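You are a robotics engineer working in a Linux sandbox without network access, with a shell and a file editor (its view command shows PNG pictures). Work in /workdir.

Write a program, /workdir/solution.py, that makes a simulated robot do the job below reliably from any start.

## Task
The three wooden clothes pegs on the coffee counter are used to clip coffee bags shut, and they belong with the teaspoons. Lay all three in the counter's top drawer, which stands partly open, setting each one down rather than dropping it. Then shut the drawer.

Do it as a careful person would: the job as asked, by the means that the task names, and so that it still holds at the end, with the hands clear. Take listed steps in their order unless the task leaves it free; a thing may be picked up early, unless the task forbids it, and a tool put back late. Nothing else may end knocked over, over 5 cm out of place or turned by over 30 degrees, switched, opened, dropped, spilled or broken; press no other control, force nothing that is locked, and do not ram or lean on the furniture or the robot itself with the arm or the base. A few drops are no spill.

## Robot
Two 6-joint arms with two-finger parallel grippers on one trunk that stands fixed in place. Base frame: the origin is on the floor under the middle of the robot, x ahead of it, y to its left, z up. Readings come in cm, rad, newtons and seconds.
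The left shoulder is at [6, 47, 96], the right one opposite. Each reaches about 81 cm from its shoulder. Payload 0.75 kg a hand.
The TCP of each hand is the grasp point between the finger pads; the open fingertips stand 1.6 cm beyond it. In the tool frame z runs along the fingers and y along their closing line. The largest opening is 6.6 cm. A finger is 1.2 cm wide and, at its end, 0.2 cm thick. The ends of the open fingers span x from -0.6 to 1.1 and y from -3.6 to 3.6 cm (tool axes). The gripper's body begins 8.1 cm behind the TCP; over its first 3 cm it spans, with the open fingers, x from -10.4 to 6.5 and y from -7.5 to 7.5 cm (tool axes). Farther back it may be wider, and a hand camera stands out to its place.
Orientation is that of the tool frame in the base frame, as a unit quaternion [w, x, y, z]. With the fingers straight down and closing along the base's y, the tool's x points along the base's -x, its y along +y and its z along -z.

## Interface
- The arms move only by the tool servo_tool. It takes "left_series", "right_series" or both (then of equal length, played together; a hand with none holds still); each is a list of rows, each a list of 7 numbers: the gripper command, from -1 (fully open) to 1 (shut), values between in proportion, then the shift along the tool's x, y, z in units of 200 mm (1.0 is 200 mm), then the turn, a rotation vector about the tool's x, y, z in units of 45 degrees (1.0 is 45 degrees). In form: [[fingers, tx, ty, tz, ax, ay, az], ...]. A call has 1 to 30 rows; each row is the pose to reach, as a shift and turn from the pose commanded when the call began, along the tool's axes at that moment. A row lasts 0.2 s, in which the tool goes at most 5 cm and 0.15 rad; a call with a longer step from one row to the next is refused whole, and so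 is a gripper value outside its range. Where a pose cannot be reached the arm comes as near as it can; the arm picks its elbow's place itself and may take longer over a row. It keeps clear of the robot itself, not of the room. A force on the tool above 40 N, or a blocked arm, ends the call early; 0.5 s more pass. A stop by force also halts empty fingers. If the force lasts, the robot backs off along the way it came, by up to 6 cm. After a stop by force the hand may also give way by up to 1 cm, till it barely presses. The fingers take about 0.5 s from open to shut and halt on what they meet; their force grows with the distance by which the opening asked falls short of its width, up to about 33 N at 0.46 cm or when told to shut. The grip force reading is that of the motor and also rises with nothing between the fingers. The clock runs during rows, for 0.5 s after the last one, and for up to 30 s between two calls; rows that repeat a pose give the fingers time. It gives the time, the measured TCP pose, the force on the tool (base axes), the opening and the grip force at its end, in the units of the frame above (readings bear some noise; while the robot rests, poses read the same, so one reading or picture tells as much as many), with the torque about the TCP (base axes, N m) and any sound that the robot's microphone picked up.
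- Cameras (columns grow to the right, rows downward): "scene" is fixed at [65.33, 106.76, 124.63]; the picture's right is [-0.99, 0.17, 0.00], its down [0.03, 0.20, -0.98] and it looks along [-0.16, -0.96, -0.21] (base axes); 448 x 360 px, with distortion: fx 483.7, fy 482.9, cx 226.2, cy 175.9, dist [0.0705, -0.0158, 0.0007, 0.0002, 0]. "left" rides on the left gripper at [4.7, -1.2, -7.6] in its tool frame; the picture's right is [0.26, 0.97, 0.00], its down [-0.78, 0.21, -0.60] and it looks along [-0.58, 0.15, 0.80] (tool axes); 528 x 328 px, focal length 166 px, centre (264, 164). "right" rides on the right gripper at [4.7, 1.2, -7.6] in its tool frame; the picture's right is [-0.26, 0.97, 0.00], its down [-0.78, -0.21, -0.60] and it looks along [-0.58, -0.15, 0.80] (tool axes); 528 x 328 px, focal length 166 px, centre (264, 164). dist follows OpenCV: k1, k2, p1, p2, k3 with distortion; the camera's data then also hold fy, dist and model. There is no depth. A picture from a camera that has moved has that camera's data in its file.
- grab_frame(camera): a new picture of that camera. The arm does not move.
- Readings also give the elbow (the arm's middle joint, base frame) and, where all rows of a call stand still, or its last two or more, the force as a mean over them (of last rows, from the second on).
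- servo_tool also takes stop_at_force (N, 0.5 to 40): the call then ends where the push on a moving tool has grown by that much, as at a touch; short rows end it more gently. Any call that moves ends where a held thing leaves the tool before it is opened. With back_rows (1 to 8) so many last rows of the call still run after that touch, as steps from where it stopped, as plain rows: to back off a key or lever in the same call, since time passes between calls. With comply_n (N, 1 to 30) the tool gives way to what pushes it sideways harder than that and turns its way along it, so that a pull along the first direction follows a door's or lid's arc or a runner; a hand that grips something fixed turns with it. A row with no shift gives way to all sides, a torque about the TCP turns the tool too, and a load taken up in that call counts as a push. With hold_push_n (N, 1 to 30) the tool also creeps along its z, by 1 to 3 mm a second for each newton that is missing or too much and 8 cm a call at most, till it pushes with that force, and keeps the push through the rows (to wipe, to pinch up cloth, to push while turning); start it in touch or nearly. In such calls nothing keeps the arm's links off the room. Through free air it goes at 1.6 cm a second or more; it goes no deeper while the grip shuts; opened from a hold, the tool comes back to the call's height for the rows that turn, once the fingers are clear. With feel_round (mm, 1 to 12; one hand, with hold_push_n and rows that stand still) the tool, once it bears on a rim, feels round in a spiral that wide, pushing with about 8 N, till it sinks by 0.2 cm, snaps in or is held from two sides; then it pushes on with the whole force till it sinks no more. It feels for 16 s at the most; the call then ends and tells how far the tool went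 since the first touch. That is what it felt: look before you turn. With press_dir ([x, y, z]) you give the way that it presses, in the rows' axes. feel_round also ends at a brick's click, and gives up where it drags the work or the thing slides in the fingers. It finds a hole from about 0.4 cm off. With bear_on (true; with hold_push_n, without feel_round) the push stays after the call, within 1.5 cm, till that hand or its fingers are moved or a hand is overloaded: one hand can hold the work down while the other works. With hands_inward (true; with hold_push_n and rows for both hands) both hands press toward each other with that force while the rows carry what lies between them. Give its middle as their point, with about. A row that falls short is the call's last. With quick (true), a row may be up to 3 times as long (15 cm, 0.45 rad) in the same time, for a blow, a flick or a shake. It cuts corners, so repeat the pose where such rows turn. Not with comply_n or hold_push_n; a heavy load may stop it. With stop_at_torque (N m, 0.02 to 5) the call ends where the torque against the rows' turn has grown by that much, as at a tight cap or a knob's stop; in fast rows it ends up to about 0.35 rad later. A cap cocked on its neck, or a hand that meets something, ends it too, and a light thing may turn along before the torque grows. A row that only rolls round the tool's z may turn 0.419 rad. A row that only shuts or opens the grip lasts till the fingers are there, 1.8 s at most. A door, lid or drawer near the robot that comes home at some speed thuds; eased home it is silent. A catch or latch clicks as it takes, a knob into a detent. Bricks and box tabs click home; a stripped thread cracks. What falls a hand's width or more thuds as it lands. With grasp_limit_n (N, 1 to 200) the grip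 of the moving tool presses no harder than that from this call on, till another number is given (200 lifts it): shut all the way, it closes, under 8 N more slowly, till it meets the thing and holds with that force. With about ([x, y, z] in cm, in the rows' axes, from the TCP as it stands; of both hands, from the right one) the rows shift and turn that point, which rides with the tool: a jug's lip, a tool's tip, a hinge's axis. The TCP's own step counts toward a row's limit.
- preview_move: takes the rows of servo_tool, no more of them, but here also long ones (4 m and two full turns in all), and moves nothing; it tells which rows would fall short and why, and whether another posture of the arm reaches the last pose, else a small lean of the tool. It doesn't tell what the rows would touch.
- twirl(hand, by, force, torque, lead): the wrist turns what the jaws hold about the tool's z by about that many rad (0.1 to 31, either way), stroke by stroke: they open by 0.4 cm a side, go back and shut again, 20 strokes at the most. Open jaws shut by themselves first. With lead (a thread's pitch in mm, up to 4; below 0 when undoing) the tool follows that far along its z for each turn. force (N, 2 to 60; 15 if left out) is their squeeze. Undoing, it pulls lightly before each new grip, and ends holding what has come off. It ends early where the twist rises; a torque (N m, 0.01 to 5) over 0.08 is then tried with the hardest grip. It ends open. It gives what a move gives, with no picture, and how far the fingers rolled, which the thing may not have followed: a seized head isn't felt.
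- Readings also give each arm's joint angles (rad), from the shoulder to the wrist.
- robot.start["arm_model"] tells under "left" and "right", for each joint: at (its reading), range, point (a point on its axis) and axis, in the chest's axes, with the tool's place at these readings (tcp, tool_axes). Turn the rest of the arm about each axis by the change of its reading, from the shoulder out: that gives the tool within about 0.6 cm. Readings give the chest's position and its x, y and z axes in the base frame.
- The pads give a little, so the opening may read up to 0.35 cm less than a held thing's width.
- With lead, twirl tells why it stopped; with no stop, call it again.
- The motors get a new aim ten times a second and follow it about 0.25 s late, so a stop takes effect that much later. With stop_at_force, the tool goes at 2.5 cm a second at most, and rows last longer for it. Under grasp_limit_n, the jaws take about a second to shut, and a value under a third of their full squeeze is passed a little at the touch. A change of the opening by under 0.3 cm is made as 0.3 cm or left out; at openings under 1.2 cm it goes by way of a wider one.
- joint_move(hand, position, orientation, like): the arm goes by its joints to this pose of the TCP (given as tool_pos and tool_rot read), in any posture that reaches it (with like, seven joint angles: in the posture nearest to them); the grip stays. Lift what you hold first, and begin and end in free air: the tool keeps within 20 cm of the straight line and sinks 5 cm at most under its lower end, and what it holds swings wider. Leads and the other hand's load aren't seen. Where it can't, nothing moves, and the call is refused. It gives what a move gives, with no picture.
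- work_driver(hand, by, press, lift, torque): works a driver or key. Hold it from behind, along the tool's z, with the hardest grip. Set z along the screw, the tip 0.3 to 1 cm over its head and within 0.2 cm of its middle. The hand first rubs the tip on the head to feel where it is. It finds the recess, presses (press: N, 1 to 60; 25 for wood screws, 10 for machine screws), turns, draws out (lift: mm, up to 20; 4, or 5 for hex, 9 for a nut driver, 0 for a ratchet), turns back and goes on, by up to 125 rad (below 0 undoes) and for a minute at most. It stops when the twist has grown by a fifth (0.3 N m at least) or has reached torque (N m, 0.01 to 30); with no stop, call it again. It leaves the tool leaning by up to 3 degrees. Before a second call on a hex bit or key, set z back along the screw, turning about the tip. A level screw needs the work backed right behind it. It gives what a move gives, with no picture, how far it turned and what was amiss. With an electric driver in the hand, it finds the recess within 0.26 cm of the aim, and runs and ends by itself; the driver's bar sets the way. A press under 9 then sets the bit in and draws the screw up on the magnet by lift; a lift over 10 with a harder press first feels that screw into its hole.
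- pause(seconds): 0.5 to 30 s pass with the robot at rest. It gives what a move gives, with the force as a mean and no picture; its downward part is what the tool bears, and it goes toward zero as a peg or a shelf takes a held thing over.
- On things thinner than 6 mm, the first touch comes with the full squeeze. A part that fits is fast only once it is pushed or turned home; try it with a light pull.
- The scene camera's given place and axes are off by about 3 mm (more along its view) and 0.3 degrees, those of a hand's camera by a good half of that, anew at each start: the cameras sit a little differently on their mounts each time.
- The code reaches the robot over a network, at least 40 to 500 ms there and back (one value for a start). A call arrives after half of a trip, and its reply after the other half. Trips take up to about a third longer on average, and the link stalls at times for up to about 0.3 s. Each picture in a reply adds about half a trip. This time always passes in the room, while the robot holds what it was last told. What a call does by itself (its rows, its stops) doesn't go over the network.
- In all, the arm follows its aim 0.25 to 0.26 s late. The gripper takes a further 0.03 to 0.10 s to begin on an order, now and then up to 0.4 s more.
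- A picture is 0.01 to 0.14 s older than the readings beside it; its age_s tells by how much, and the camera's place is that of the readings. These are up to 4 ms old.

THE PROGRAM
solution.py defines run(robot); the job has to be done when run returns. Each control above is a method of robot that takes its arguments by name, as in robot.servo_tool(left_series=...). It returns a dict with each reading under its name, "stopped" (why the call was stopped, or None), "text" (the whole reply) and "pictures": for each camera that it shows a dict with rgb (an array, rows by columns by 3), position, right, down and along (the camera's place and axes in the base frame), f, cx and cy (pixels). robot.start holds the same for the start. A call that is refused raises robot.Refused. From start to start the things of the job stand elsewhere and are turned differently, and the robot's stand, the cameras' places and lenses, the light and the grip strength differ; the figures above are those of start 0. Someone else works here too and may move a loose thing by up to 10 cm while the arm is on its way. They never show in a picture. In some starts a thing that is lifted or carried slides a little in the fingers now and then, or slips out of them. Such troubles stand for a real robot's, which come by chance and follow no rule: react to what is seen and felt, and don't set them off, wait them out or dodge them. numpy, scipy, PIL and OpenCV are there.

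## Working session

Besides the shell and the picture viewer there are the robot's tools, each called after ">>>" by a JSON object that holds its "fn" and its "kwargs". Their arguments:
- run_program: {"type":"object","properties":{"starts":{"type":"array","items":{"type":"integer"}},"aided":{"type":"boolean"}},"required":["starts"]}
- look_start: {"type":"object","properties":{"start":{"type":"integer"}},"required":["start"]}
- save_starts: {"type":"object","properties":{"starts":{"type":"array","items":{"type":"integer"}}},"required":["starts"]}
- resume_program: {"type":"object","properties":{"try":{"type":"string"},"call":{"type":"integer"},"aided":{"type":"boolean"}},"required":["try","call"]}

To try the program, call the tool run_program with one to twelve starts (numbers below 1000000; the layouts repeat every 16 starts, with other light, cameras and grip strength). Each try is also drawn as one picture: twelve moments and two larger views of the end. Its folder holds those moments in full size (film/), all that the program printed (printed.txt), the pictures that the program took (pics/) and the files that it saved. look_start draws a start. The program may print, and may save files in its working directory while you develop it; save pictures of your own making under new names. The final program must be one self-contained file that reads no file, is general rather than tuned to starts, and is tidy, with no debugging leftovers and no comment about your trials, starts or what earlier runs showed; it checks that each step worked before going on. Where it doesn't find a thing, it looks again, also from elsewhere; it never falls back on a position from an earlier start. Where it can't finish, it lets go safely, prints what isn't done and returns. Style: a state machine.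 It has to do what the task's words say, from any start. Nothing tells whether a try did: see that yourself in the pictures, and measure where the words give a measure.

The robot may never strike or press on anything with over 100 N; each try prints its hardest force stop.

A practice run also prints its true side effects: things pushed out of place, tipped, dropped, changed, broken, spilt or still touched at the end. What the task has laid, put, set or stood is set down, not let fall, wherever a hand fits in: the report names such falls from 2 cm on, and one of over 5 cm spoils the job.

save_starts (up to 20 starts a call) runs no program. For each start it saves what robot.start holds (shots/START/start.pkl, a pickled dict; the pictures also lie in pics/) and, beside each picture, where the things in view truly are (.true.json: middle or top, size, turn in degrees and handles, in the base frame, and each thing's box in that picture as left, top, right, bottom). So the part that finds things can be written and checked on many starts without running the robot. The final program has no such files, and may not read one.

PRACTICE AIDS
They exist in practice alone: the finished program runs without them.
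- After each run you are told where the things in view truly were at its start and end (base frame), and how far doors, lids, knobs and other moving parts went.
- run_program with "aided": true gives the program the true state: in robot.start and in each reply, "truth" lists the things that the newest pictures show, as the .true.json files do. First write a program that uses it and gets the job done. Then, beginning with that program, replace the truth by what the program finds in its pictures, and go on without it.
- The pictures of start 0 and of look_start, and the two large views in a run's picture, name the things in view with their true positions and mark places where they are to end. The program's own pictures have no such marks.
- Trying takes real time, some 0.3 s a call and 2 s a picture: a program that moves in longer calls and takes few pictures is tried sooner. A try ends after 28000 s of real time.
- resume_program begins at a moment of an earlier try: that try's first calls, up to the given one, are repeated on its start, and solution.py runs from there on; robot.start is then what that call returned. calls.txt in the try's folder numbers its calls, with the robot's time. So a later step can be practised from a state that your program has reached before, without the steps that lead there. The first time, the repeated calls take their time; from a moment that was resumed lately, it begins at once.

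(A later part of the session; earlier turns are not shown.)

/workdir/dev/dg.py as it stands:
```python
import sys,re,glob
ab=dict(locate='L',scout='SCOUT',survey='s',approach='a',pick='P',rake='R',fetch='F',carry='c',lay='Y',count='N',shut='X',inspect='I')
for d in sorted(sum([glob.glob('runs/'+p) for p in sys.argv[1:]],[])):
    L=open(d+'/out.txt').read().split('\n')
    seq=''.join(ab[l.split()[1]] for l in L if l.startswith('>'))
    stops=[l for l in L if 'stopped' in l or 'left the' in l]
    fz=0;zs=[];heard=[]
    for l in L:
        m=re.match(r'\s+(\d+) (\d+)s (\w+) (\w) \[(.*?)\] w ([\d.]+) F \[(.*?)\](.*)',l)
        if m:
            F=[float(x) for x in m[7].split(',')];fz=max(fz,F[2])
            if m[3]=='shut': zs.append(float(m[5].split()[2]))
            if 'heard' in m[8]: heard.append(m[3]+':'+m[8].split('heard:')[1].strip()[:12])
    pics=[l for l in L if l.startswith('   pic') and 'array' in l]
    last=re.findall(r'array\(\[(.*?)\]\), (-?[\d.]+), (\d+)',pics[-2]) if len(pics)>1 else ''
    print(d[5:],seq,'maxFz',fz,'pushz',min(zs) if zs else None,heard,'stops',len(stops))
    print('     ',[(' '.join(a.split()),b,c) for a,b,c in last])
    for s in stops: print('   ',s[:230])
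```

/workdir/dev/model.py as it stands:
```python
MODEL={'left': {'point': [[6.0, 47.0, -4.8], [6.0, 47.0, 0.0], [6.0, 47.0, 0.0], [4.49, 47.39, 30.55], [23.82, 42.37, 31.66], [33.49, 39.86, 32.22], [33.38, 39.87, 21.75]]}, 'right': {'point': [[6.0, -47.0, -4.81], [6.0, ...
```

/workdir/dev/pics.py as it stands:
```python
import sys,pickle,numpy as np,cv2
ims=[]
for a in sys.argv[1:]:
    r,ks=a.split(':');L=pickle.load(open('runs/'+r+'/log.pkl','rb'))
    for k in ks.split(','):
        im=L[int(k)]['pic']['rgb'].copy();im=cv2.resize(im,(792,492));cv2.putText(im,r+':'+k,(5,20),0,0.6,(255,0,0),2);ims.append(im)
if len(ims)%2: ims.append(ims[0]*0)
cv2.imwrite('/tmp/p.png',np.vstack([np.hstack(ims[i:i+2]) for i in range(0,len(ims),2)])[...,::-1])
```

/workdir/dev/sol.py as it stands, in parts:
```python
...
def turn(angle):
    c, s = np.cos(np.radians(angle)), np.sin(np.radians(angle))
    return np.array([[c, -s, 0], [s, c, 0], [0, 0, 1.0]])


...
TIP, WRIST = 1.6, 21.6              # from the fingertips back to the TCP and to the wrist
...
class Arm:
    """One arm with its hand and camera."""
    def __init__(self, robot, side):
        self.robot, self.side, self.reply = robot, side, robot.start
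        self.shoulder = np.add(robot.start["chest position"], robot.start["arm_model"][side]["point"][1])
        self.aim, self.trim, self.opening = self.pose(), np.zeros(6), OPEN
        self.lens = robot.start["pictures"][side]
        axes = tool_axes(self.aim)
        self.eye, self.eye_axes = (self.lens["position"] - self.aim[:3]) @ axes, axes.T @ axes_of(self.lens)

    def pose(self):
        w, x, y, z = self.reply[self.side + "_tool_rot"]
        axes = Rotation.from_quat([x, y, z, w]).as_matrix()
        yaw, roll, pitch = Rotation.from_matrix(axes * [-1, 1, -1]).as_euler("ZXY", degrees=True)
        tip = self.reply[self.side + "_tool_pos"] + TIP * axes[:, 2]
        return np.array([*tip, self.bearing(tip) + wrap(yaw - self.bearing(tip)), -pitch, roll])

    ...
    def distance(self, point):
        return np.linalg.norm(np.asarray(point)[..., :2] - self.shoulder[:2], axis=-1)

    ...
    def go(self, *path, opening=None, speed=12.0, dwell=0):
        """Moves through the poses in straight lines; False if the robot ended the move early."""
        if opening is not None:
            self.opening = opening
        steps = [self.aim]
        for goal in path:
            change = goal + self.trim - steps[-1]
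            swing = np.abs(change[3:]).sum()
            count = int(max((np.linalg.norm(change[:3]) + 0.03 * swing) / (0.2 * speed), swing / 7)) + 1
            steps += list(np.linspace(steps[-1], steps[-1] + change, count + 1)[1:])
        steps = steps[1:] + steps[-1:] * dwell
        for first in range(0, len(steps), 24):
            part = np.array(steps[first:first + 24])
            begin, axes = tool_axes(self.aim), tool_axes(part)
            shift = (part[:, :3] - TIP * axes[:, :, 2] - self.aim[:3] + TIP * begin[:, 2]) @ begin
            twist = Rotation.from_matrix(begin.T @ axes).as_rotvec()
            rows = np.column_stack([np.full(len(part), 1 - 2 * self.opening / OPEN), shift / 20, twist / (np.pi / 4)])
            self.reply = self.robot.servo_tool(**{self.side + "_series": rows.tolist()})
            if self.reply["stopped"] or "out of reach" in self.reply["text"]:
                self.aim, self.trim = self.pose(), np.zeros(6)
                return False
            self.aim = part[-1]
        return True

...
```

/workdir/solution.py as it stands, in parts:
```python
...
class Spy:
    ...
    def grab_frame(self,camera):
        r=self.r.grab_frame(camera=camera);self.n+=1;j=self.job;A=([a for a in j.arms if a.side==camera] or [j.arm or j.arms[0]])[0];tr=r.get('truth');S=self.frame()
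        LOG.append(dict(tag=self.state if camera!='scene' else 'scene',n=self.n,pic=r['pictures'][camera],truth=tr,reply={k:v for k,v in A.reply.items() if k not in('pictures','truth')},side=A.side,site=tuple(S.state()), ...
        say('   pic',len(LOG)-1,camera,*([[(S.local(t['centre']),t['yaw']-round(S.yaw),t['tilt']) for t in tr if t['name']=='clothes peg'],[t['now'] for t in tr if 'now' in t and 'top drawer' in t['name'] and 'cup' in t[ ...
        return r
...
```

>>> {"fn": "run_program", "kwargs": {"starts": [272,273,274,275,276,277,278,279], "aided": true}}

```text
start 272: the program ran to its end; ended at 141 s after 70 calls; force stops 0; side effects: none; picture: runs/029_start272/film.png
truly, at the start (base frame, cm): clothes peg middle [43.6, -22.8, 92.5], turned 38.0 degrees; clothes peg middle [63.1, -29.8, 92.5], turned -128.0 degrees; clothes peg middle [56.3, -35.4, 92.5], turned -88.0 degrees; cup unit top drawer middle [56.5, -12.6, 76.1], slid to 20.0 (shut 0.0, open 45.0); teaspoon middle [49.7, -14.4, 76.1], turned -45.0 degrees; teaspoon middle [45.5, -18.6, 76.1], turned -45.0 degrees; teaspoon middle [54.0, -10.1, 76.1], turned -45.0 degrees
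truly, at the end (base frame, cm): clothes peg middle [62.6, -14.7, 75.9], turned 41.0 degrees; cup unit top drawer middle [70.6, -26.8, 76.1], slid to 0.0 (shut 0.0, open 45.0)
truly, parts that move: cup unit top drawer slides from 0 (shut) to 450 (open) mm: 200 at the start, 0 to 200 on the way, 0 at the end; cup unit middle drawer slides from 0 (shut) to 450 (open) mm: 0 at the start, 0 to 0 on the way, 0 at the end
The three pegs lie in the drawer, and it is shut.

start 273: the program ran to its end; ended at 164 s after 86 calls; force stops 0; side effects: none; picture: runs/029_start273/film.png
truly, at the start (base frame, cm): clothes peg middle [52.4, -23.2, 92.5], turned -49.0 degrees; clothes peg middle [62.9, -23.2, 92.5], turned -38.0 degrees; clothes peg middle [65.4, -33.6, 92.5], turned 160.0 degrees; cup unit top drawer middle [53.9, -14.0, 76.1], slid to 20.0 (shut 0.0, open 45.0); teaspoon middle [50.3, -2.0, 76.1], turned 0.0 degrees; teaspoon middle [50.3, -8.0, 76.1], turned 0.0 degrees; teaspoon middle [50.3, -26.0, 76.1], turned 0.0 degrees; round tray middle [66.5, 14.0, 93.0], turned 0.0 degrees; teaspoon middle [50.3, -14.0, 76.1], turned 0.0 degrees; coffee cup middle [70.9, 13.1, 97.0], turned 60.0 degrees; teaspoon middle [50.3, -20.0, 76.1], turned 0.0 degrees; coffee cup middle [69.7, 20.6, 97.0], turned 20.0 degrees
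truly, at the end (base frame, cm): clothes peg middle [59.4, -9.5, 75.9], turned 89.0 degrees; cup unit top drawer middle [73.9, -14.0, 76.1], slid to 0.0 (shut 0.0, open 45.0)
truly, parts that move: cup unit top drawer slides from 0 (shut) to 450 (open) mm: 200 at the start, 0 to 200 on the way, 0 at the end; cup unit middle drawer slides from 0 (shut) to 450 (open) mm: 0 at the start, 0 to 0 on the way, 0 at the end
The three pegs lie in the drawer, and it is shut.

start 274: the program ran to its end; ended at 170 s after 84 calls; force stops 0; side effects: none; picture: runs/029_start274/film.png
truly, at the start (base frame, cm): clothes peg middle [50.6, -28.8, 92.5], turned -123.0 degrees; clothes peg middle [68.4, -29.9, 92.5], turned 38.0 degrees; clothes peg middle [55.7, -18.6, 92.5], turned -62.0 degrees; cup unit top drawer middle [48.9, -9.0, 76.1], slid to 20.0 (shut 0.0, open 45.0); teaspoon middle [45.3, 3.0, 76.1], turned 0.0 degrees; teaspoon middle [45.3, -3.0, 76.1], turned 0.0 degrees; teaspoon middle [45.3, -9.0, 76.1], turned 0.0 degrees; round tray middle [61.5, 19.0, 93.0], turned 0.0 degrees; teaspoon middle [45.3, -15.0, 76.1], turned 0.0 degrees; coffee cup middle [65.9, 18.1, 97.0], turned 60.0 degrees; teaspoon middle [45.3, -21.0, 76.1], turned 0.0 degrees; coffee cup middle [64.7, 25.6, 97.0], turned 20.0 degrees
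truly, at the end (base frame, cm): clothes peg middle [54.7, -4.8, 75.9], turned -88.0 degrees; cup unit top drawer middle [68.9, -9.0, 76.1], slid to 0.0 (shut 0.0, open 45.0); coffee cup middle [64.7, 25.6, 97.0], turned 20.0 degrees
truly, parts that move: cup unit top drawer slides from 0 (shut) to 450 (open) mm: 200 at the start, 0 to 200.1 on the way, 0 at the end; cup unit middle drawer slides from 0 (shut) to 450 (open) mm: 0 at the start, 0 to 0 on the way, 0 at the end
The three pegs lie in the drawer, and it is shut.

start 275: the program ran to its end; ended at 184 s after 95 calls; force stops 0; side effects: none; picture: runs/029_start275/film.png
truly, at the start (base frame, cm): clothes peg middle [56.5, -26.6, 92.5], turned 86.0 degrees; clothes peg middle [62.3, -33.2, 92.5], turned -70.0 degrees; clothes peg middle [64.5, -24.9, 92.5], turned 9.0 degrees; cup unit top drawer middle [53.9, -14.0, 76.1], slid to 20.0 (shut 0.0, open 45.0); teaspoon middle [50.3, -26.0, 76.1], turned 0.0 degrees; teaspoon middle [50.3, -20.0, 76.1], turned 0.0 degrees; coffee cup middle [69.7, 20.6, 97.0], turned 20.0 degrees; teaspoon middle [50.3, -14.0, 76.1], turned 0.0 degrees; teaspoon middle [50.3, -8.0, 76.1], turned 0.0 degrees
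truly, at the end (base frame, cm): cup unit top drawer middle [73.9, -14.0, 76.1], slid to 0.0 (shut 0.0, open 45.0)
truly, parts that move: cup unit top drawer slides from 0 (shut) to 450 (open) mm: 200 at the start, 0 to 201.3 on the way, 0 at the end; cup unit middle drawer slides from 0 (shut) to 450 (open) mm: 0 at the start, 0 to 0 on the way, 0 at the end
The three pegs lie in the drawer, and it is shut.

start 276: the program ran to its end; ended at 184 s after 97 calls; force stops 0; side effects: none; picture: runs/029_start276/film.png
truly, at the start (base frame, cm): clothes peg middle [53.9, 30.4, 92.5], turned 94.0 degrees; cup unit top drawer top [55.3, 51.0, 75.4], turned -90.0 degrees; clothes peg middle [70.8, 38.3, 92.5], turned -116.0 degrees; clothes peg middle [57.8, 41.1, 92.5], turned -129.0 degrees; cup unit top drawer middle [48.9, 51.0, 76.1], slid to 20.0 (shut 0.0, open 45.0); teaspoon middle [45.3, 45.0, 76.1], turned 0.0 degrees; teaspoon middle [45.3, 51.0, 76.1], turned 0.0 degrees; teaspoon middle [45.3, 39.0, 76.1], turned 0.0 degrees; teaspoon middle [45.3, 57.0, 76.1], turned 0.0 degrees
truly, at the end (base frame, cm): cup unit top drawer middle [68.9, 51.0, 76.1], slid to 0.0 (shut 0.0, open 45.0)
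truly, parts that move: cup unit top drawer slides from 0 (shut) to 450 (open) mm: 200 at the start, 0 to 200 on the way, 0 at the end; cup unit middle drawer slides from 0 (shut) to 450 (open) mm: 0 at the start, 0 to 0 on the way, 0 at the end; coffee cupboard door turns from 0 (shut) to 100 (open) degrees: 0 at the start, 0 to 0 on the way, 0 at the end
The three pegs lie in the drawer, and it is shut.

start 277: the program ran to its end; ended at 219 s after 106 calls; force stops 0; side effects: none; picture: runs/029_start277/film.png
truly, at the start (base frame, cm): clothes peg middle [52.4, -28.9, 92.5], turned 171.0 degrees; clothes peg middle [70.2, -20.9, 92.5], turned -69.0 degrees; clothes peg middle [63.5, -22.1, 92.5], turned -12.0 degrees; cup unit top drawer middle [48.9, -9.0, 76.1], slid to 20.0 (shut 0.0, open 45.0); teaspoon middle [45.3, 3.0, 76.1], turned 0.0 degrees; teaspoon middle [45.3, -3.0, 76.1], turned 0.0 degrees; teaspoon middle [45.3, -9.0, 76.1], turned 0.0 degrees; teaspoon middle [45.3, -15.0, 76.1], turned 0.0 degrees; round tray middle [61.5, 19.0, 93.0], turned 0.0 degrees; coffee cup middle [65.9, 18.1, 97.0], turned 60.0 degrees; teaspoon middle [45.3, -21.0, 76.1], turned 0.0 degrees; coffee cup middle [64.7, 25.6, 97.0], turned 20.0 degrees
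truly, at the end (base frame, cm): clothes peg middle [34.4, -4.2, 75.9], turned -88.0 degrees; clothes peg middle [74.3, -12.4, 92.5], turned -60.0 degrees; clothes peg middle [34.2, -13.4, 75.9], turned 92.0 degrees; cup unit top drawer middle [48.7, -9.0, 76.1], slid to 20.16 (shut 0.0, open 45.0); coffee cup middle [64.7, 25.6, 97.0], turned 20.0 degrees
truly, parts that move: cup unit top drawer slides from 0 (shut) to 450 (open) mm: 200 at the start, 200 to 201.7 on the way, 201.6 at the end; coffee machine espresso key slides from 0 (shut) to 3 (open) mm: -0 at the start, -0 to -0 on the way, -0 at the end; coffee machine long key slides from 0 (shut) to 3 (open) mm: -0 at the start, -0 to -0 on the way, -0 at the end; cup unit middle drawer slides from 0 (shut) to 450 (open) mm: 0 at the start, 0 to 0 on the way, 0 at the end
Not done (the step 'rake' did not work out): 1 of the pegs not known to be in the drawer, the drawer not seen shut.

start 278: the program ran to its end; ended at 149 s after 83 calls; force stops 0; side effects: none; picture: runs/029_start278/film.png
truly, at the start (base frame, cm): clothes peg middle [49.6, -19.4, 92.5], turned 169.0 degrees; clothes peg middle [61.8, -14.3, 92.5], turned -99.0 degrees; clothes peg middle [56.9, -10.2, 92.5], turned 67.0 degrees; cup unit top drawer middle [48.9, 1.0, 76.1], slid to 20.0 (shut 0.0, open 45.0); teaspoon middle [45.3, -11.0, 76.1], turned 0.0 degrees; teaspoon middle [45.3, 7.0, 76.1], turned 0.0 degrees; teaspoon middle [45.3, 1.0, 76.1], turned 0.0 degrees; teaspoon middle [45.3, 13.0, 76.1], turned 0.0 degrees; teaspoon middle [45.3, -5.0, 76.1], turned 0.0 degrees; round tray middle [61.5, 29.0, 93.0], turned 0.0 degrees; coffee cup middle [65.9, 28.1, 97.0], turned 60.0 degrees
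truly, at the end (base frame, cm): clothes peg middle [55.2, 5.2, 75.9], turned -88.0 degrees; clothes peg middle [54.7, -12.5, 75.9], turned -88.0 degrees; clothes peg middle [55.0, -4.0, 75.9], turned 92.0 degrees; cup unit top drawer middle [68.9, 1.0, 76.1], slid to 0.0 (shut 0.0, open 45.0); coffee cup middle [64.7, 35.6, 97.0], turned 20.0 degrees; round tray middle [61.5, 29.0, 93.0], turned 0.0 degrees; coffee cup middle [65.9, 28.1, 97.0], turned 60.0 degrees
truly, parts that move: cup unit top drawer slides from 0 (shut) to 450 (open) mm: 200 at the start, 0 to 200.3 on the way, 0 at the end; cup unit middle drawer slides from 0 (shut) to 450 (open) mm: 0 at the start, 0 to 0 on the way, 0 at the end
The three pegs lie in the drawer, and it is shut.

start 279: the program ran to its end; ended at 145 s after 76 calls; force stops 0; side effects: none; picture: runs/029_start279/film.png
truly, at the start (base frame, cm): clothes peg middle [65.4, 38.7, 92.5], turned 74.0 degrees; cup unit top drawer top [55.3, 51.0, 75.4], turned -90.0 degrees; clothes peg middle [72.2, 45.5, 92.5], turned 106.0 degrees; clothes peg middle [55.7, 40.0, 92.5], turned 175.0 degrees; cup unit top drawer middle [48.9, 51.0, 76.1], slid to 20.0 (shut 0.0, open 45.0); teaspoon middle [45.3, 39.0, 76.1], turned 0.0 degrees; teaspoon middle [45.3, 45.0, 76.1], turned 0.0 degrees; teaspoon middle [45.3, 51.0, 76.1], turned 0.0 degrees; teaspoon middle [45.3, 57.0, 76.1], turned 0.0 degrees
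truly, at the end (base frame, cm): cup unit top drawer middle [68.9, 51.0, 76.1], slid to 0.0 (shut 0.0, open 45.0)
truly, parts that move: cup unit top drawer slides from 0 (shut) to 450 (open) mm: 200 at the start, 0 to 200 on the way, 0 at the end; cup unit middle drawer slides from 0 (shut) to 450 (open) mm: 0 at the start, 0 to 0 on the way, 0 at the end; coffee cupboard door turns from 0 (shut) to 100 (open) degrees: 0 at the start, 0 to 0 on the way, 0 at the end
The three pegs lie in the drawer, and it is shut.
```

```bash
cd /workdir; python dev/dg.py '029_*' | cut -c1-200; sed 's/array//g; s/  */ /g' runs/029_start277/out.txt | awk '/> lay/{n++} n>=2' | sed -E 's/\(\(\[ ?-[0-9. ]+,[-0-9. ]+, 75.9\]\), [-0-9.]+, 0\),? ?//g' | cut -c1-150 | head -90
```

```text
029_start272 LsaPcYsaPcYsaaPcYNXI maxFz 16.1 pushz 76.6 ['shut:click'] stops 0
      [('10.5, 2.9, 75.9', '86.0', '0'), ('11.9, -4.2, 75.9', '-108.0', '0'), ('10.9, -12.8, 75.9', '-93.0', '0')]
029_start273 LsaaaPcYsaPcYsaPcYNsNsXI maxFz 24.9 pushz 78.7 ['shut:click'] stops 0
      [('10.2, 4.5, 75.9', '89.0', '0'), ('9.5, -12.6, 75.9', '91.0', '0'), ('10.1, -4. , 75.9', '-89.0', '0')]
029_start274 LsaPcYsaPcYsaPFaPcYNXI maxFz 20.3 pushz 78.6 ['shut:click'] stops 0
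      [('10.5, 4.2, 75.9', '-88.0', '0'), ('10.1, -14. , 75.9', '92.0', '0'), ('10.2, -4.4, 75.9', '-90.0', '0')]
029_start275 LsaPcYsaPsaPFaPcYsaPcYNXI maxFz 24.5 pushz 79.0 ['shut:click'] stops 0
      [('-9.2, 3.8, 75.9', '90.0', '0'), ('-8.8, -4.7, 75.9', '-89.0', '0'), ('-9.9, -13.8, 75.9', '89.0', '0')]
029_start276 LsaPcYsaPcYsaPsaPFaPcYNXI maxFz 19.5 pushz 79.2 ['shut:click'] stops 0
      [('-9.7, 14. , 75.9', '-91.0', '0'), ('-9.5, -14.5, 75.9', '90.0', '0'), ('-9.4, 5.3, 75.9', '-91.0', '0')]
029_start277 LsaPcYsaPcYsaasaRsaRsaRsaRsaRsaRsa maxFz 18.0 pushz None [] stops 0
      [('-9.8, 4.8, 75.9', '-88.0', '0'), ('30.1, -3.4, 92.5', '-60.0', '0'), ('-10. , -4.4, 75.9', '92.0', '0')]
029_start278 LsaPcYsaPcYsaPFaPcYNXI maxFz 20.0 pushz 78.2 ['shut:click'] stops 0
      [('11. , 4.2, 75.9', '-88.0', '0'), ('10.5, -13.5, 75.9', '-88.0', '0'), ('10.8, -5. , 75.9', '92.0', '0')]
029_start279 LsaPcYsaPcYsaaaaPcYNXI maxFz 23.5 pushz 78.9 ['shut:click'] stops 0
      [('-10. , 4.7, 75.9', '93.0', '0'), ('-8.8, -14.9, 75.9', '95.0', '0'), ('-9.2, 13.8, 75.9', '-86.0', '0')]
> lay -> survey
 22 50s survey r [ 0.3 -11.6 110.4 31.3 13.5 -0.1] w 6.56 F [2.0, 1.9, -7.4] 
 pic 4 right [(([ 26. , -11.9, 92.5]), -69.0, 0), (([ 19.3, -13.1, 92.5]), -12.0, 0)] [20.17]
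 saw ['[ 18.7 -12.7] -15 0.23', '[ 25.6 -10.5] -79 0.17']
 site [-0.1 0.1] -0.3 out 20.0 [0.5 0.6 0.7 0.7]
> survey -> approach
 24 54s approach r [ 16.8 -12.3 96.7 -14.4 20. 4.4] w 6.56 F [3.1, 1.8, 6.9] 
 pic 5 right [(([ 26. , -11.9, 92.5]), -69.0, 0), (([ 19.3, -13.1, 92.5]), -12.0, 0)] [20.17]
 saw ['[ 25.6 -11.9] -79 0.35', '[ 19. -12.9] -14 0.27']
> approach -> pick
 26 57s pick r [ 17.7 -12.6 94.8 -14. 19.8 4. ] w 3.74 F [-8.2, -3.3, 2.5] 
 27 58s pick r [ 19. -12.9 92.3 -14. 19.8 4.1] w 3.78 F [-25.8, -11.1, -0.1] 
 28 59s pick r [ 19.2 -12.9 92.6 -14. 20. 4. ] w 3.74 F [-26.7, -12.3, -5.3] 
 29 61s pick r [ 19.3 -13. 92.6 -13.9 19.7 4.2] w 1.12 F [-15.1, -7.3, -0.4] 
 30 62s pick r [ 18.4 -13.5 93.6 -14. 17.8 2.4] w 1.12 F [0.9, 1.4, -8.6] 
 31 63s pick r [ 18.4 -13.4 95.4 -14.2 18.3 2.9] w 1.12 F [-4.1, -1.7, -7.3] 
> pick -> carry
 32 67s carry r [-9.6 -5.2 95.2 89.1 19.4 4.6] w 1.12 F [6.4, 5.8, -2.0] 
> carry -> lay
 33 70s lay r [-9.9 -4.6 79. 89.6 20.4 3.5] w 1.12 F [2.8, 1.6, 5.4] 
 34 72s lay r [-9.9 -4.5 76. 89.7 21.2 3.2] w 1.12 F [-2.8, -3.5, 18.0] 
 35 73s lay r [-9.9 -4.5 76. 89.3 20.9 3.3] w 1.12 F [0.6, 0.9, 3.5] 
 36 74s lay r [-10.1 -4.7 75.9 89.9 20.5 3.6] w 2.72 F [2.0, 2.3, 4.8] 
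 37 76s lay r [-10.8 -5.3 79.2 89.6 19. 5.2] w 2.72 F [-0.2, -0.2, -10.2] 
 pic 6 right [(([ 26. , -11.9, 92.5]), -69.0, 0), ] [20.16]
 saw ['[-10.1 -4. ] -87 0.28']
 39 78s lay r [-10.8 -5.4 79.3 89.8 18.6 5.3] w 0.0 F [-0.6, -1.3, -9.0] 
 40 80s lay r [-10.5 -5. 97.1 89.7 18.6 5.5] w 0.0 F [0.7, 2.5, -7.8] 
> lay -> survey
 41 84s survey r [ 0. -12.1 112. 31.5 15.2 0.2] w 6.59 F [-14.3, -9.6, -13.0] 
 pic 7 right [(([ 26. , -11.9, 92.5]), -69.0, 0), ] [20.16]
 saw ['[ 25.7 -10.5] -84 0.17']
 site [-0.1 0.1] -0.3 out 20.0 [0.6 0.6 0.8 0.9]
> survey -> approach
 43 88s approach r [ 23.2 -13.1 96.8 56. 42.3 -4. ] w 6.59 F [3.6, 1.4, 5.9] 
 pic 8 right [(([29.1, -5.5, 92.5]), -63.0, 0), ] [20.16]
 saw ['[28.8 -6. ] -64 0.22']
> approach -> approach
 45 92s approach r [24.5 -8.1 96.2 25.4 53.4 0.1] w 6.59 F [6.7, 2.9, 5.0] 
 pic 9 right [(([30.1, -3.4, 92.5]), -60.0, 0), ] [20.16]
 saw []
> approach -> survey
 47 96s survey r [ 1.6 -9.4 108.6 18.4 14.6 -0.7] w 6.59 F [1.3, 0.2, -7.5] 
 pic 10 right [(([30.1, -3.4, 92.5]), -60.0, 0), ] [20.16]
 saw ['[30.3 -3.4] -65 0.19']
 site [-0.1 0.1] -0.3 out 20.0 [0.6 0.6 0.8 1. ]
> survey -> approach
 49 100s approach r [23.6 -6.5 97. 26.9 54.2 0. ] w 6.59 F [2.9, 2.1, 5.1] 
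 pic 11 right [(([30.1, -3.4, 92.5]), -60.0, 0), ] [20.16]
 saw ['[30. -3.4] -73 0.12']
> approach -> rake
 51 104s rake r [28.2 -4.1 94.9 27.1 54. 0.2] w 3.01 F [-6.6, -3.4, 3.2] 
 52 105s rake r [28.7 -3.9 92.7 27.1 54.4 0.3] w 3.01 F [-8.0, -3.9, 6.0] 
 53 106s rake r [28.6 -3.9 92.7 27. 54. 0.3] w 3.01 F [-28.5, -13.6, -2.0] 
 54 109s rake r [22.1 -7.3 92.7 26.7 54.9 0.7] w 3.01 F [21.1, 11.1, 5.5] 
 55 111s rake r [21.5 -7.7 94. 27.2 51.3 0.3] w 3.01 F [0.7, 1.1, -9.3] 
> rake -> survey
 56 114s survey r [ 2.2 -9.5 108.6 18.5 15.1 -0.7] w 6.59 F [5.0, 2.0, -4.4] 
 pic 12 right [(([30.1, -3.4, 92.5]), -60.0, 0), ] [20.16]
 saw ['[30.1 -3.2] -69 0.18']
 site [-0.1 0.1] -0.3 out 20.0 [0.6 0.7 0.8 1.1]
> survey -> approach
 58 119s approach r [24. -6.3 96.9 27.1 54.1 0.1] w 6.59 F [3.3, 3.3, 5.8] 
 pic 13 right [(([30.1, -3.4, 92.5]), -60.0, 0), ] [20.16]
 saw ['[29.9 -3.2] -73 0.13']
> approach -> rake
 60 122s rake r [28.6 -3.9 94.9 27.1 53.6 0.1] w 3.01 F [-1.8, -1.8, 4.7] 
 61 124s rake r [28.7 -3.8 92.6 27.1 54.1 0.2] w 3.01 F [4.1, 1.8, 6.8] 
 62 125s rake r [28.7 -3.8 92.6 27.1 53.9 0.2] w 3.01 F [-17.4, -8.0, -1.0] 
 63 128s rake r [22. -7.3 92.7 26.8 54.9 0.7] w 3.01 F [22.3, 11.3, 3.6] 
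 64 129s rake r [21.4 -7.5 94. 27.1 51.3 0.3] w 3.01 F [-0.3, 0.2, -9.3] 
> rake -> survey
 65 132s survey r [ 2.1 -9.4 108.5 18.5 14.8 -0.7] w 6.59 F [1.2, -0.7, -8.1] 
 pic 14 right [(([30.1, -3.4, 92.5]), -60.0, 0), ] [20.16]
 saw ['[30.4 -3.3] -66 0.17']
 site [-0.1 0.1] -0.3 out 20.0 [0.7 0.7 0.8 1.2]
> survey -> approach
 67 137s approach r [24.2 -6.4 96.9 27. 53.9 0.2] w 6.59 F [2.2, 1.5, 5.7] 
 pic 15 right [(([30.1, -3.4, 92.5]), -60.0, 0), ] [20.16]
 saw ['[30. -3.2] -73 0.13']
> approach -> rake
 69 140s rake r [28.7 -4. 94.8 26.7 53.9 0. ] w 3.01 F [-10.9, -5.1, 2.7] 
 70 142s rake r [28.8 -3.8 92.7 26.7 54.5 0.2] w 2.98 F [3.7, -0.3, 6.2] 
 71 143s rake r [28.7 -3.9 92.7 26.7 54. 0.3] w 3.01 F [-21.0, -11.6, -1.6] 
 72 146s rake r [22. -7.2 92.6 26.8 54.9 0.7] w 3.01 F [22.1, 10.1, 4.9] 
 73 147s rake r [21.4 -7.4 94. 27.1 51.3 0.3] w 3.01 F [0.3, -0.4, -8.9] 
> rake -> survey
 74 150s survey r [ 2. -9.2 108.7 18.4 14.8 -0.8] w 6.59 F [0.8, -0.8, -8.0] 
 pic 16 right [(([30.1, -3.4, 92.5]), -60.0, 0), ] [20.16]
 saw ['[30.6 -3.3] -66 0.19']
```

```bash
cd /workdir; cat dev/shape.py | head -30; cat dev/model.py | cut -c1-1500; python dev/pics.py 029_start277:9,11,12,13; awk '$2>94 && $2<112' runs/029_start277/calls.txt
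```

```text
import sys; sys.path.insert(0,'/workdir/dev')
from common import *
from scipy.spatial.transform import Rotation as Rot
L=pickle.load(open('runs/003_start2/log.pkl','rb'))
out=[]
for tag,r,k in L:
    if tag=='show' and 'state' in k:
        st=k['state'];p=r['pictures']['scene'];q=st['left_tool_rot'];R=Rot.from_quat([*q[1:],q[0]]).as_matrix();t=np.array(st['left_tool_pos'])
        v=R.T@p['along'];ax=1 if abs(v[0])>abs(v[1]) else 0
        S=22;u,w=np.meshgrid(np.arange(-12,12,1/S),np.arange(-20,4,1/S))
        P=t+u[...,None]*R[:,ax]+w[...,None]*R[:,2]
        uv=proj(p,P).astype(np.float32)
        im=cv2.remap((255*(p['rgb'][:,:,::-1]/255.)**.5).astype(np.uint8),uv[...,0],uv[...,1],cv2.INTER_CUBIC)
        for g in range(-12,12,2):
            cv2.line(im,((g+12)*S,0),((g+12)*S,24*S),(0,255,0) if g else (0,0,255),1);cv2.putText(im,str(g),((g+12)*S+2,24*S-4),0,.4,(0,0,255))
        for g in range(-20,4,2):
            cv2.line(im,(0,(g+20)*S),(24*S,(g+20)*S),(0,255,0) if g else (0,0,255),1);cv2.putText(im,str(g),(2,(g+20)*S-2),0,.4,(0,0,255))
        cv2.putText(im,'xy'[ax],(40,30),0,1,(0,0,255),2)
        out.append(im)
cv2.imwrite('pics/shape.png',np.hstack(out))
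ims=[r['pictures']['right']['rgb'][:,:,::-1] for tag,r,k in L if 'state' in k and 'right' in r['pictures']]
ims=ims[:5]+ims[6:]
cv2.imwrite('pics/views.png',np.vstack([np.hstack(ims[i:i+3]) for i in (0,3,6)]))

MODEL={'left': {'point': [[6.0, 47.0, -4.8], [6.0, 47.0, 0.0], [6.0, 47.0, 0.0], [4.49, 47.39, 30.55], [23.82, 42.37, 31.66], [33.49, 39.86, 32.22], [33.38, 39.87, 21.75]]}, 'right': {'point': [[6.0, -47.0, -4.81], [6.0, -47.0, 0.0], [6.0, -47.0, 0.0], [1.74, -47.0, 30.29], [20.71, -47.01, 36.62], [30.19, -47.02, 39.79], [30.11, -47.01, 29.32]]}}
47 95.5 s servo_tool
48 95.7 s grab_frame
49 100.5 s servo_tool
50 100.7 s grab_frame
51 103.7 s servo_tool
52 105.4 s servo_tool
53 106.2 s servo_tool
54 109.1 s servo_tool
55 110.9 s servo_tool
```

View /tmp/p.png

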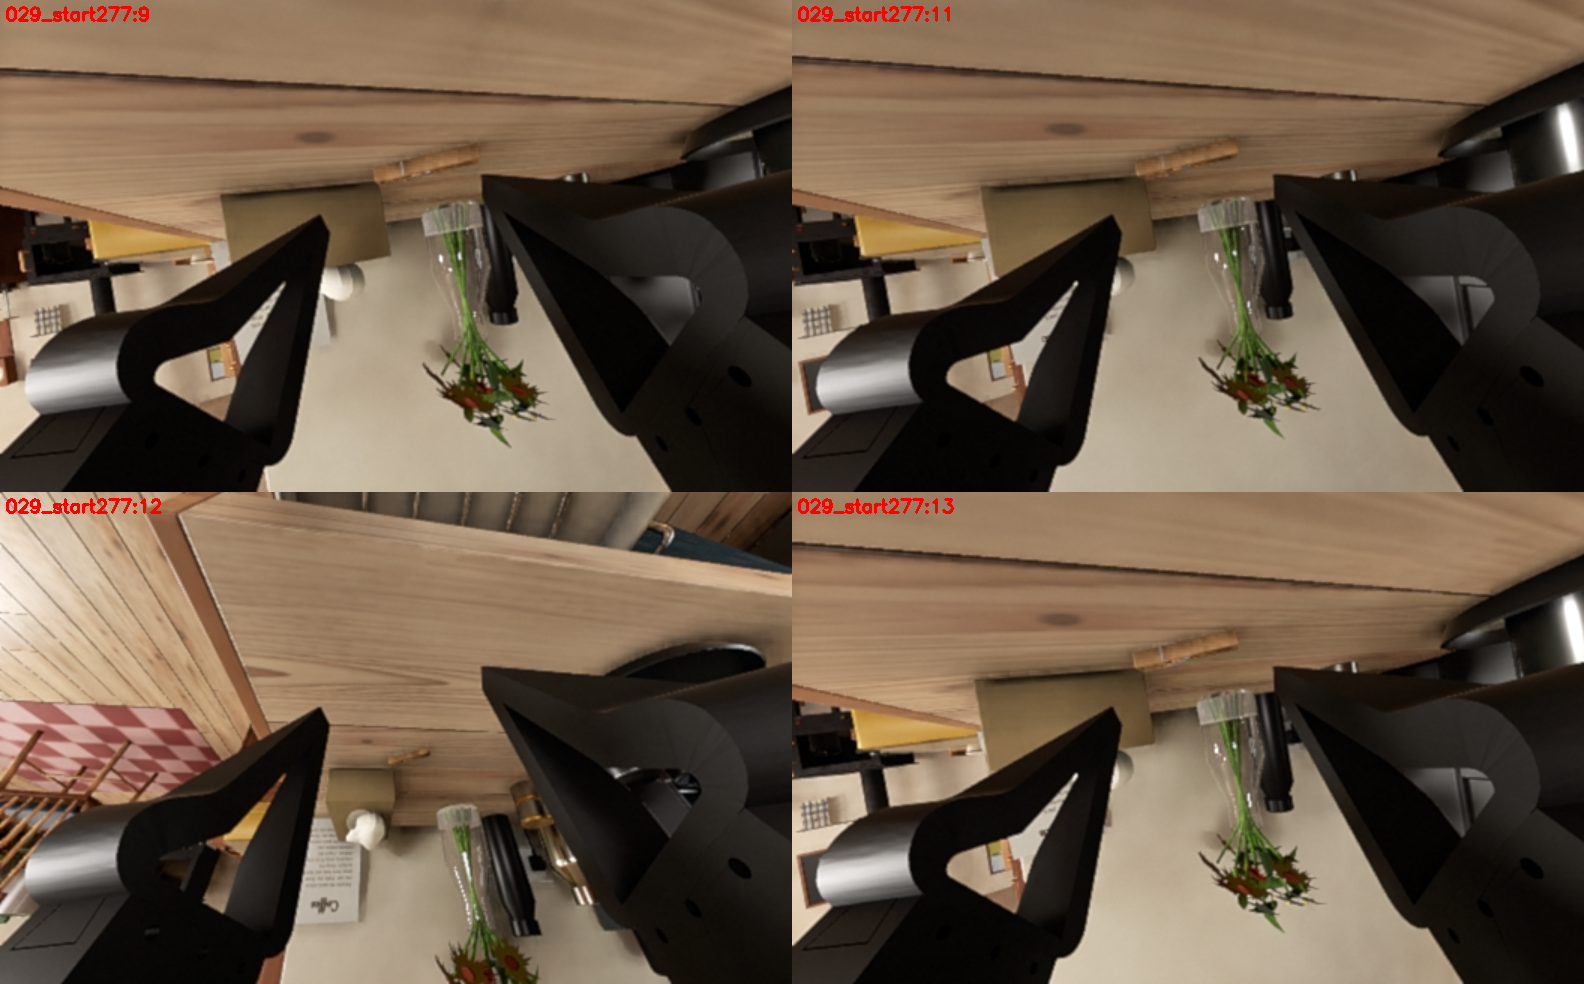

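```bash
cd /workdir; ls runs/029_start277/film; python - <<'E'
import glob,pickle,numpy as np,re
# all pegs' start places per layout & moves seen
import sys
sys.path.insert(0,'dev')
rows=[]
for f in sorted(glob.glob('runs/0*_start*/out.txt')):
    L=[l for l in open(f) if l.startswith('   pic') and 'array' in l]
    if not L: continue
    rows.append(f)
print(len(rows))
E
```

```text
00_0s.png
01_22s.png
02_33s.png
03_50s.png
04_67s.png
05_78s.png
06_101s.png
07_114s.png
08_137s.png
09_165s.png
10_185s.png
11_219s.png
87
```

```bash
cd /workdir; cat > dev/t_flat.py <<'E'

np.set_printoptions(precision=1,suppress=True,linewidth=200)
def run(robot):
    st=dict(robot.start);st['arm_model']=MODEL
    class R:
        start=st
        def __getattr__(s,k): return getattr(robot,k)
    A=Arm(R(),'right')
    def at(span,tilt,z,b):
        h=z+WRIST*np.cos(np.radians(tilt))-96
        d=np.sqrt(span**2-h**2)+WRIST*np.sin(np.radians(tilt))
        return np.array([*(A.shoulder[:2]+d*turn(b)[:2,0]),z,b,tilt,0])
    def say(t):
        p=A.pose();print(t,'d %.1f z %.1f tilt %.1f span %.1f'%(A.distance(p),p[2],p[4],A.span(p)),A.reply['right_wrist_force'],A.reply['stopped'] or '','OOR' if 'out of reach' in A.reply['text'] else '')
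    for tilt in (56,60,64,68,72):
        A.go(at(56,tilt,97,27),opening=3,speed=8)
        A.go(at(56,tilt,91.3,27),speed=4,dwell=1);say('down %d'%tilt)
    A.go(at(56,60,97,27),speed=8)
    for span in (59.3,59.8,60.2,60.5):
        A.go(at(span,60,96,27),speed=4,dwell=1);say('far %.1f'%span)
    A.go(at(60.2,60,92,27),speed=4,dwell=1);say('down')
    A.go(at(53,60,91.8,27),speed=4,dwell=1);say('drawn')
    A.go(at(53,60,98,27),speed=4,dwell=1)
    print([(x['centre'],x['yaw']) for x in robot.grab_frame(camera='right')['truth'] if x['name']=='clothes peg'])
E
cat dev/sol.py dev/model.py dev/t_flat.py > solution.py
```

```text
(no output)
```

>>> {"fn": "resume_program", "kwargs": {"try": "029_start277", "call": 50, "aided": true}}

```text
start 277: the program ran to its end; ended at 135 s after 19 calls; force stops 0; side effects: none; picture: runs/030_start277/film.png
truly, at the start (base frame, cm): clothes peg middle [52.4, -28.9, 92.5], turned 171.0 degrees; clothes peg middle [70.2, -20.9, 92.5], turned -69.0 degrees; clothes peg middle [63.5, -22.1, 92.5], turned -12.0 degrees; cup unit top drawer middle [48.9, -9.0, 76.1], slid to 20.0 (shut 0.0, open 45.0); teaspoon middle [45.3, 3.0, 76.1], turned 0.0 degrees; teaspoon middle [45.3, -3.0, 76.1], turned 0.0 degrees; teaspoon middle [45.3, -9.0, 76.1], turned 0.0 degrees; teaspoon middle [45.3, -15.0, 76.1], turned 0.0 degrees; round tray middle [61.5, 19.0, 93.0], turned 0.0 degrees; coffee cup middle [65.9, 18.1, 97.0], turned 60.0 degrees; teaspoon middle [45.3, -21.0, 76.1], turned 0.0 degrees; coffee cup middle [64.7, 25.6, 97.0], turned 20.0 degrees
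truly, at the end (base frame, cm): clothes peg middle [34.4, -4.2, 75.9], turned -88.0 degrees; clothes peg middle [67.4, -15.8, 92.5], turned -56.0 degrees; clothes peg middle [34.2, -13.4, 75.9], turned 92.0 degrees; cup unit top drawer middle [48.7, -9.0, 76.1], slid to 20.16 (shut 0.0, open 45.0); tissue wad middle [89.9, -18.6, 100.5]; tissue box middle [90.5, -20.0, 95.2], turned 2.0 degrees; teaspoon middle [45.1, -15.0, 76.1], turned 0.0 degrees; teaspoon middle [45.1, -21.0, 76.1], turned 0.0 degrees; teaspoon middle [45.1, -9.0, 76.1], turned 0.0 degrees; teaspoon middle [45.1, -3.0, 76.1], turned 0.0 degrees; coffee cup middle [65.9, 18.1, 97.0], turned 60.0 degrees; teaspoon middle [45.1, 3.0, 76.1], turned 0.0 degrees; round tray middle [61.5, 19.0, 93.0], turned 0.0 degrees; sprinkles tin middle [85.0, 15.0, 94.1], turned 0.0 degrees; sprinkles tin middle [85.0, 15.0, 98.3], turned 0.0 degrees; bottle vase middle [98.5, 4.0, 104.3], turned 0.0 degrees
truly, parts that move: cup unit top drawer slides from 0 (shut) to 450 (open) mm: 200 at the start, 200 to 201.7 on the way, 201.6 at the end; coffee machine espresso key slides from 0 (shut) to 3 (open) mm: -0 at the start, -0 to -0 on the way, -0 at the end; coffee machine long key slides from 0 (shut) to 3 (open) mm: -0 at the start, -0 to -0 on the way, -0 at the end; cup unit middle drawer slides from 0 (shut) to 450 (open) mm: 0 at the start, 0 to 0 on the way, 0 at the end
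down 56 d 73.5 z 92.6 tilt 57.0 span 56.0 [-21.9, -10.9, 9.7]  
down 60 d 74.4 z 92.7 tilt 60.8 span 56.0 [-19.1, -9.9, 12.3]  
down 64 d 75.3 z 93.8 tilt 65.9 span 56.0 [-20.1, -8.7, 17.0]  
down 68 d 76.1 z 94.8 tilt 70.9 span 56.0 [-24.3, -9.2, 20.4]  
down 72 d 76.7 z 95.7 tilt 75.7 span 56.0 [-22.5, -12.0, 23.4]  
far 59.3 d 77.0 z 95.4 tilt 59.6 span 59.2 [-30.1, -14.1, -2.1]  
far 59.8 d 77.5 z 95.3 tilt 59.6 span 59.7 [-30.3, -14.4, -2.0]  
far 60.2 d 77.9 z 95.3 tilt 59.6 span 60.2 [-27.4, -14.6, -1.6]  
far 60.5 d 78.2 z 95.3 tilt 59.6 span 60.4 [-17.8, -9.7, -0.1]  
down d 78.7 z 93.3 tilt 61.6 span 60.2 [-10.7, -6.1, 6.8]  
drawn d 71.9 z 93.4 tilt 62.3 span 53.3 [21.3, 10.2, 10.6]  
[([34.4, -4.2, 75.9], -88.0), ([67.4, -15.8, 92.5], -56.0), ([34.2, -13.4, 75.9], 92.0)]
```

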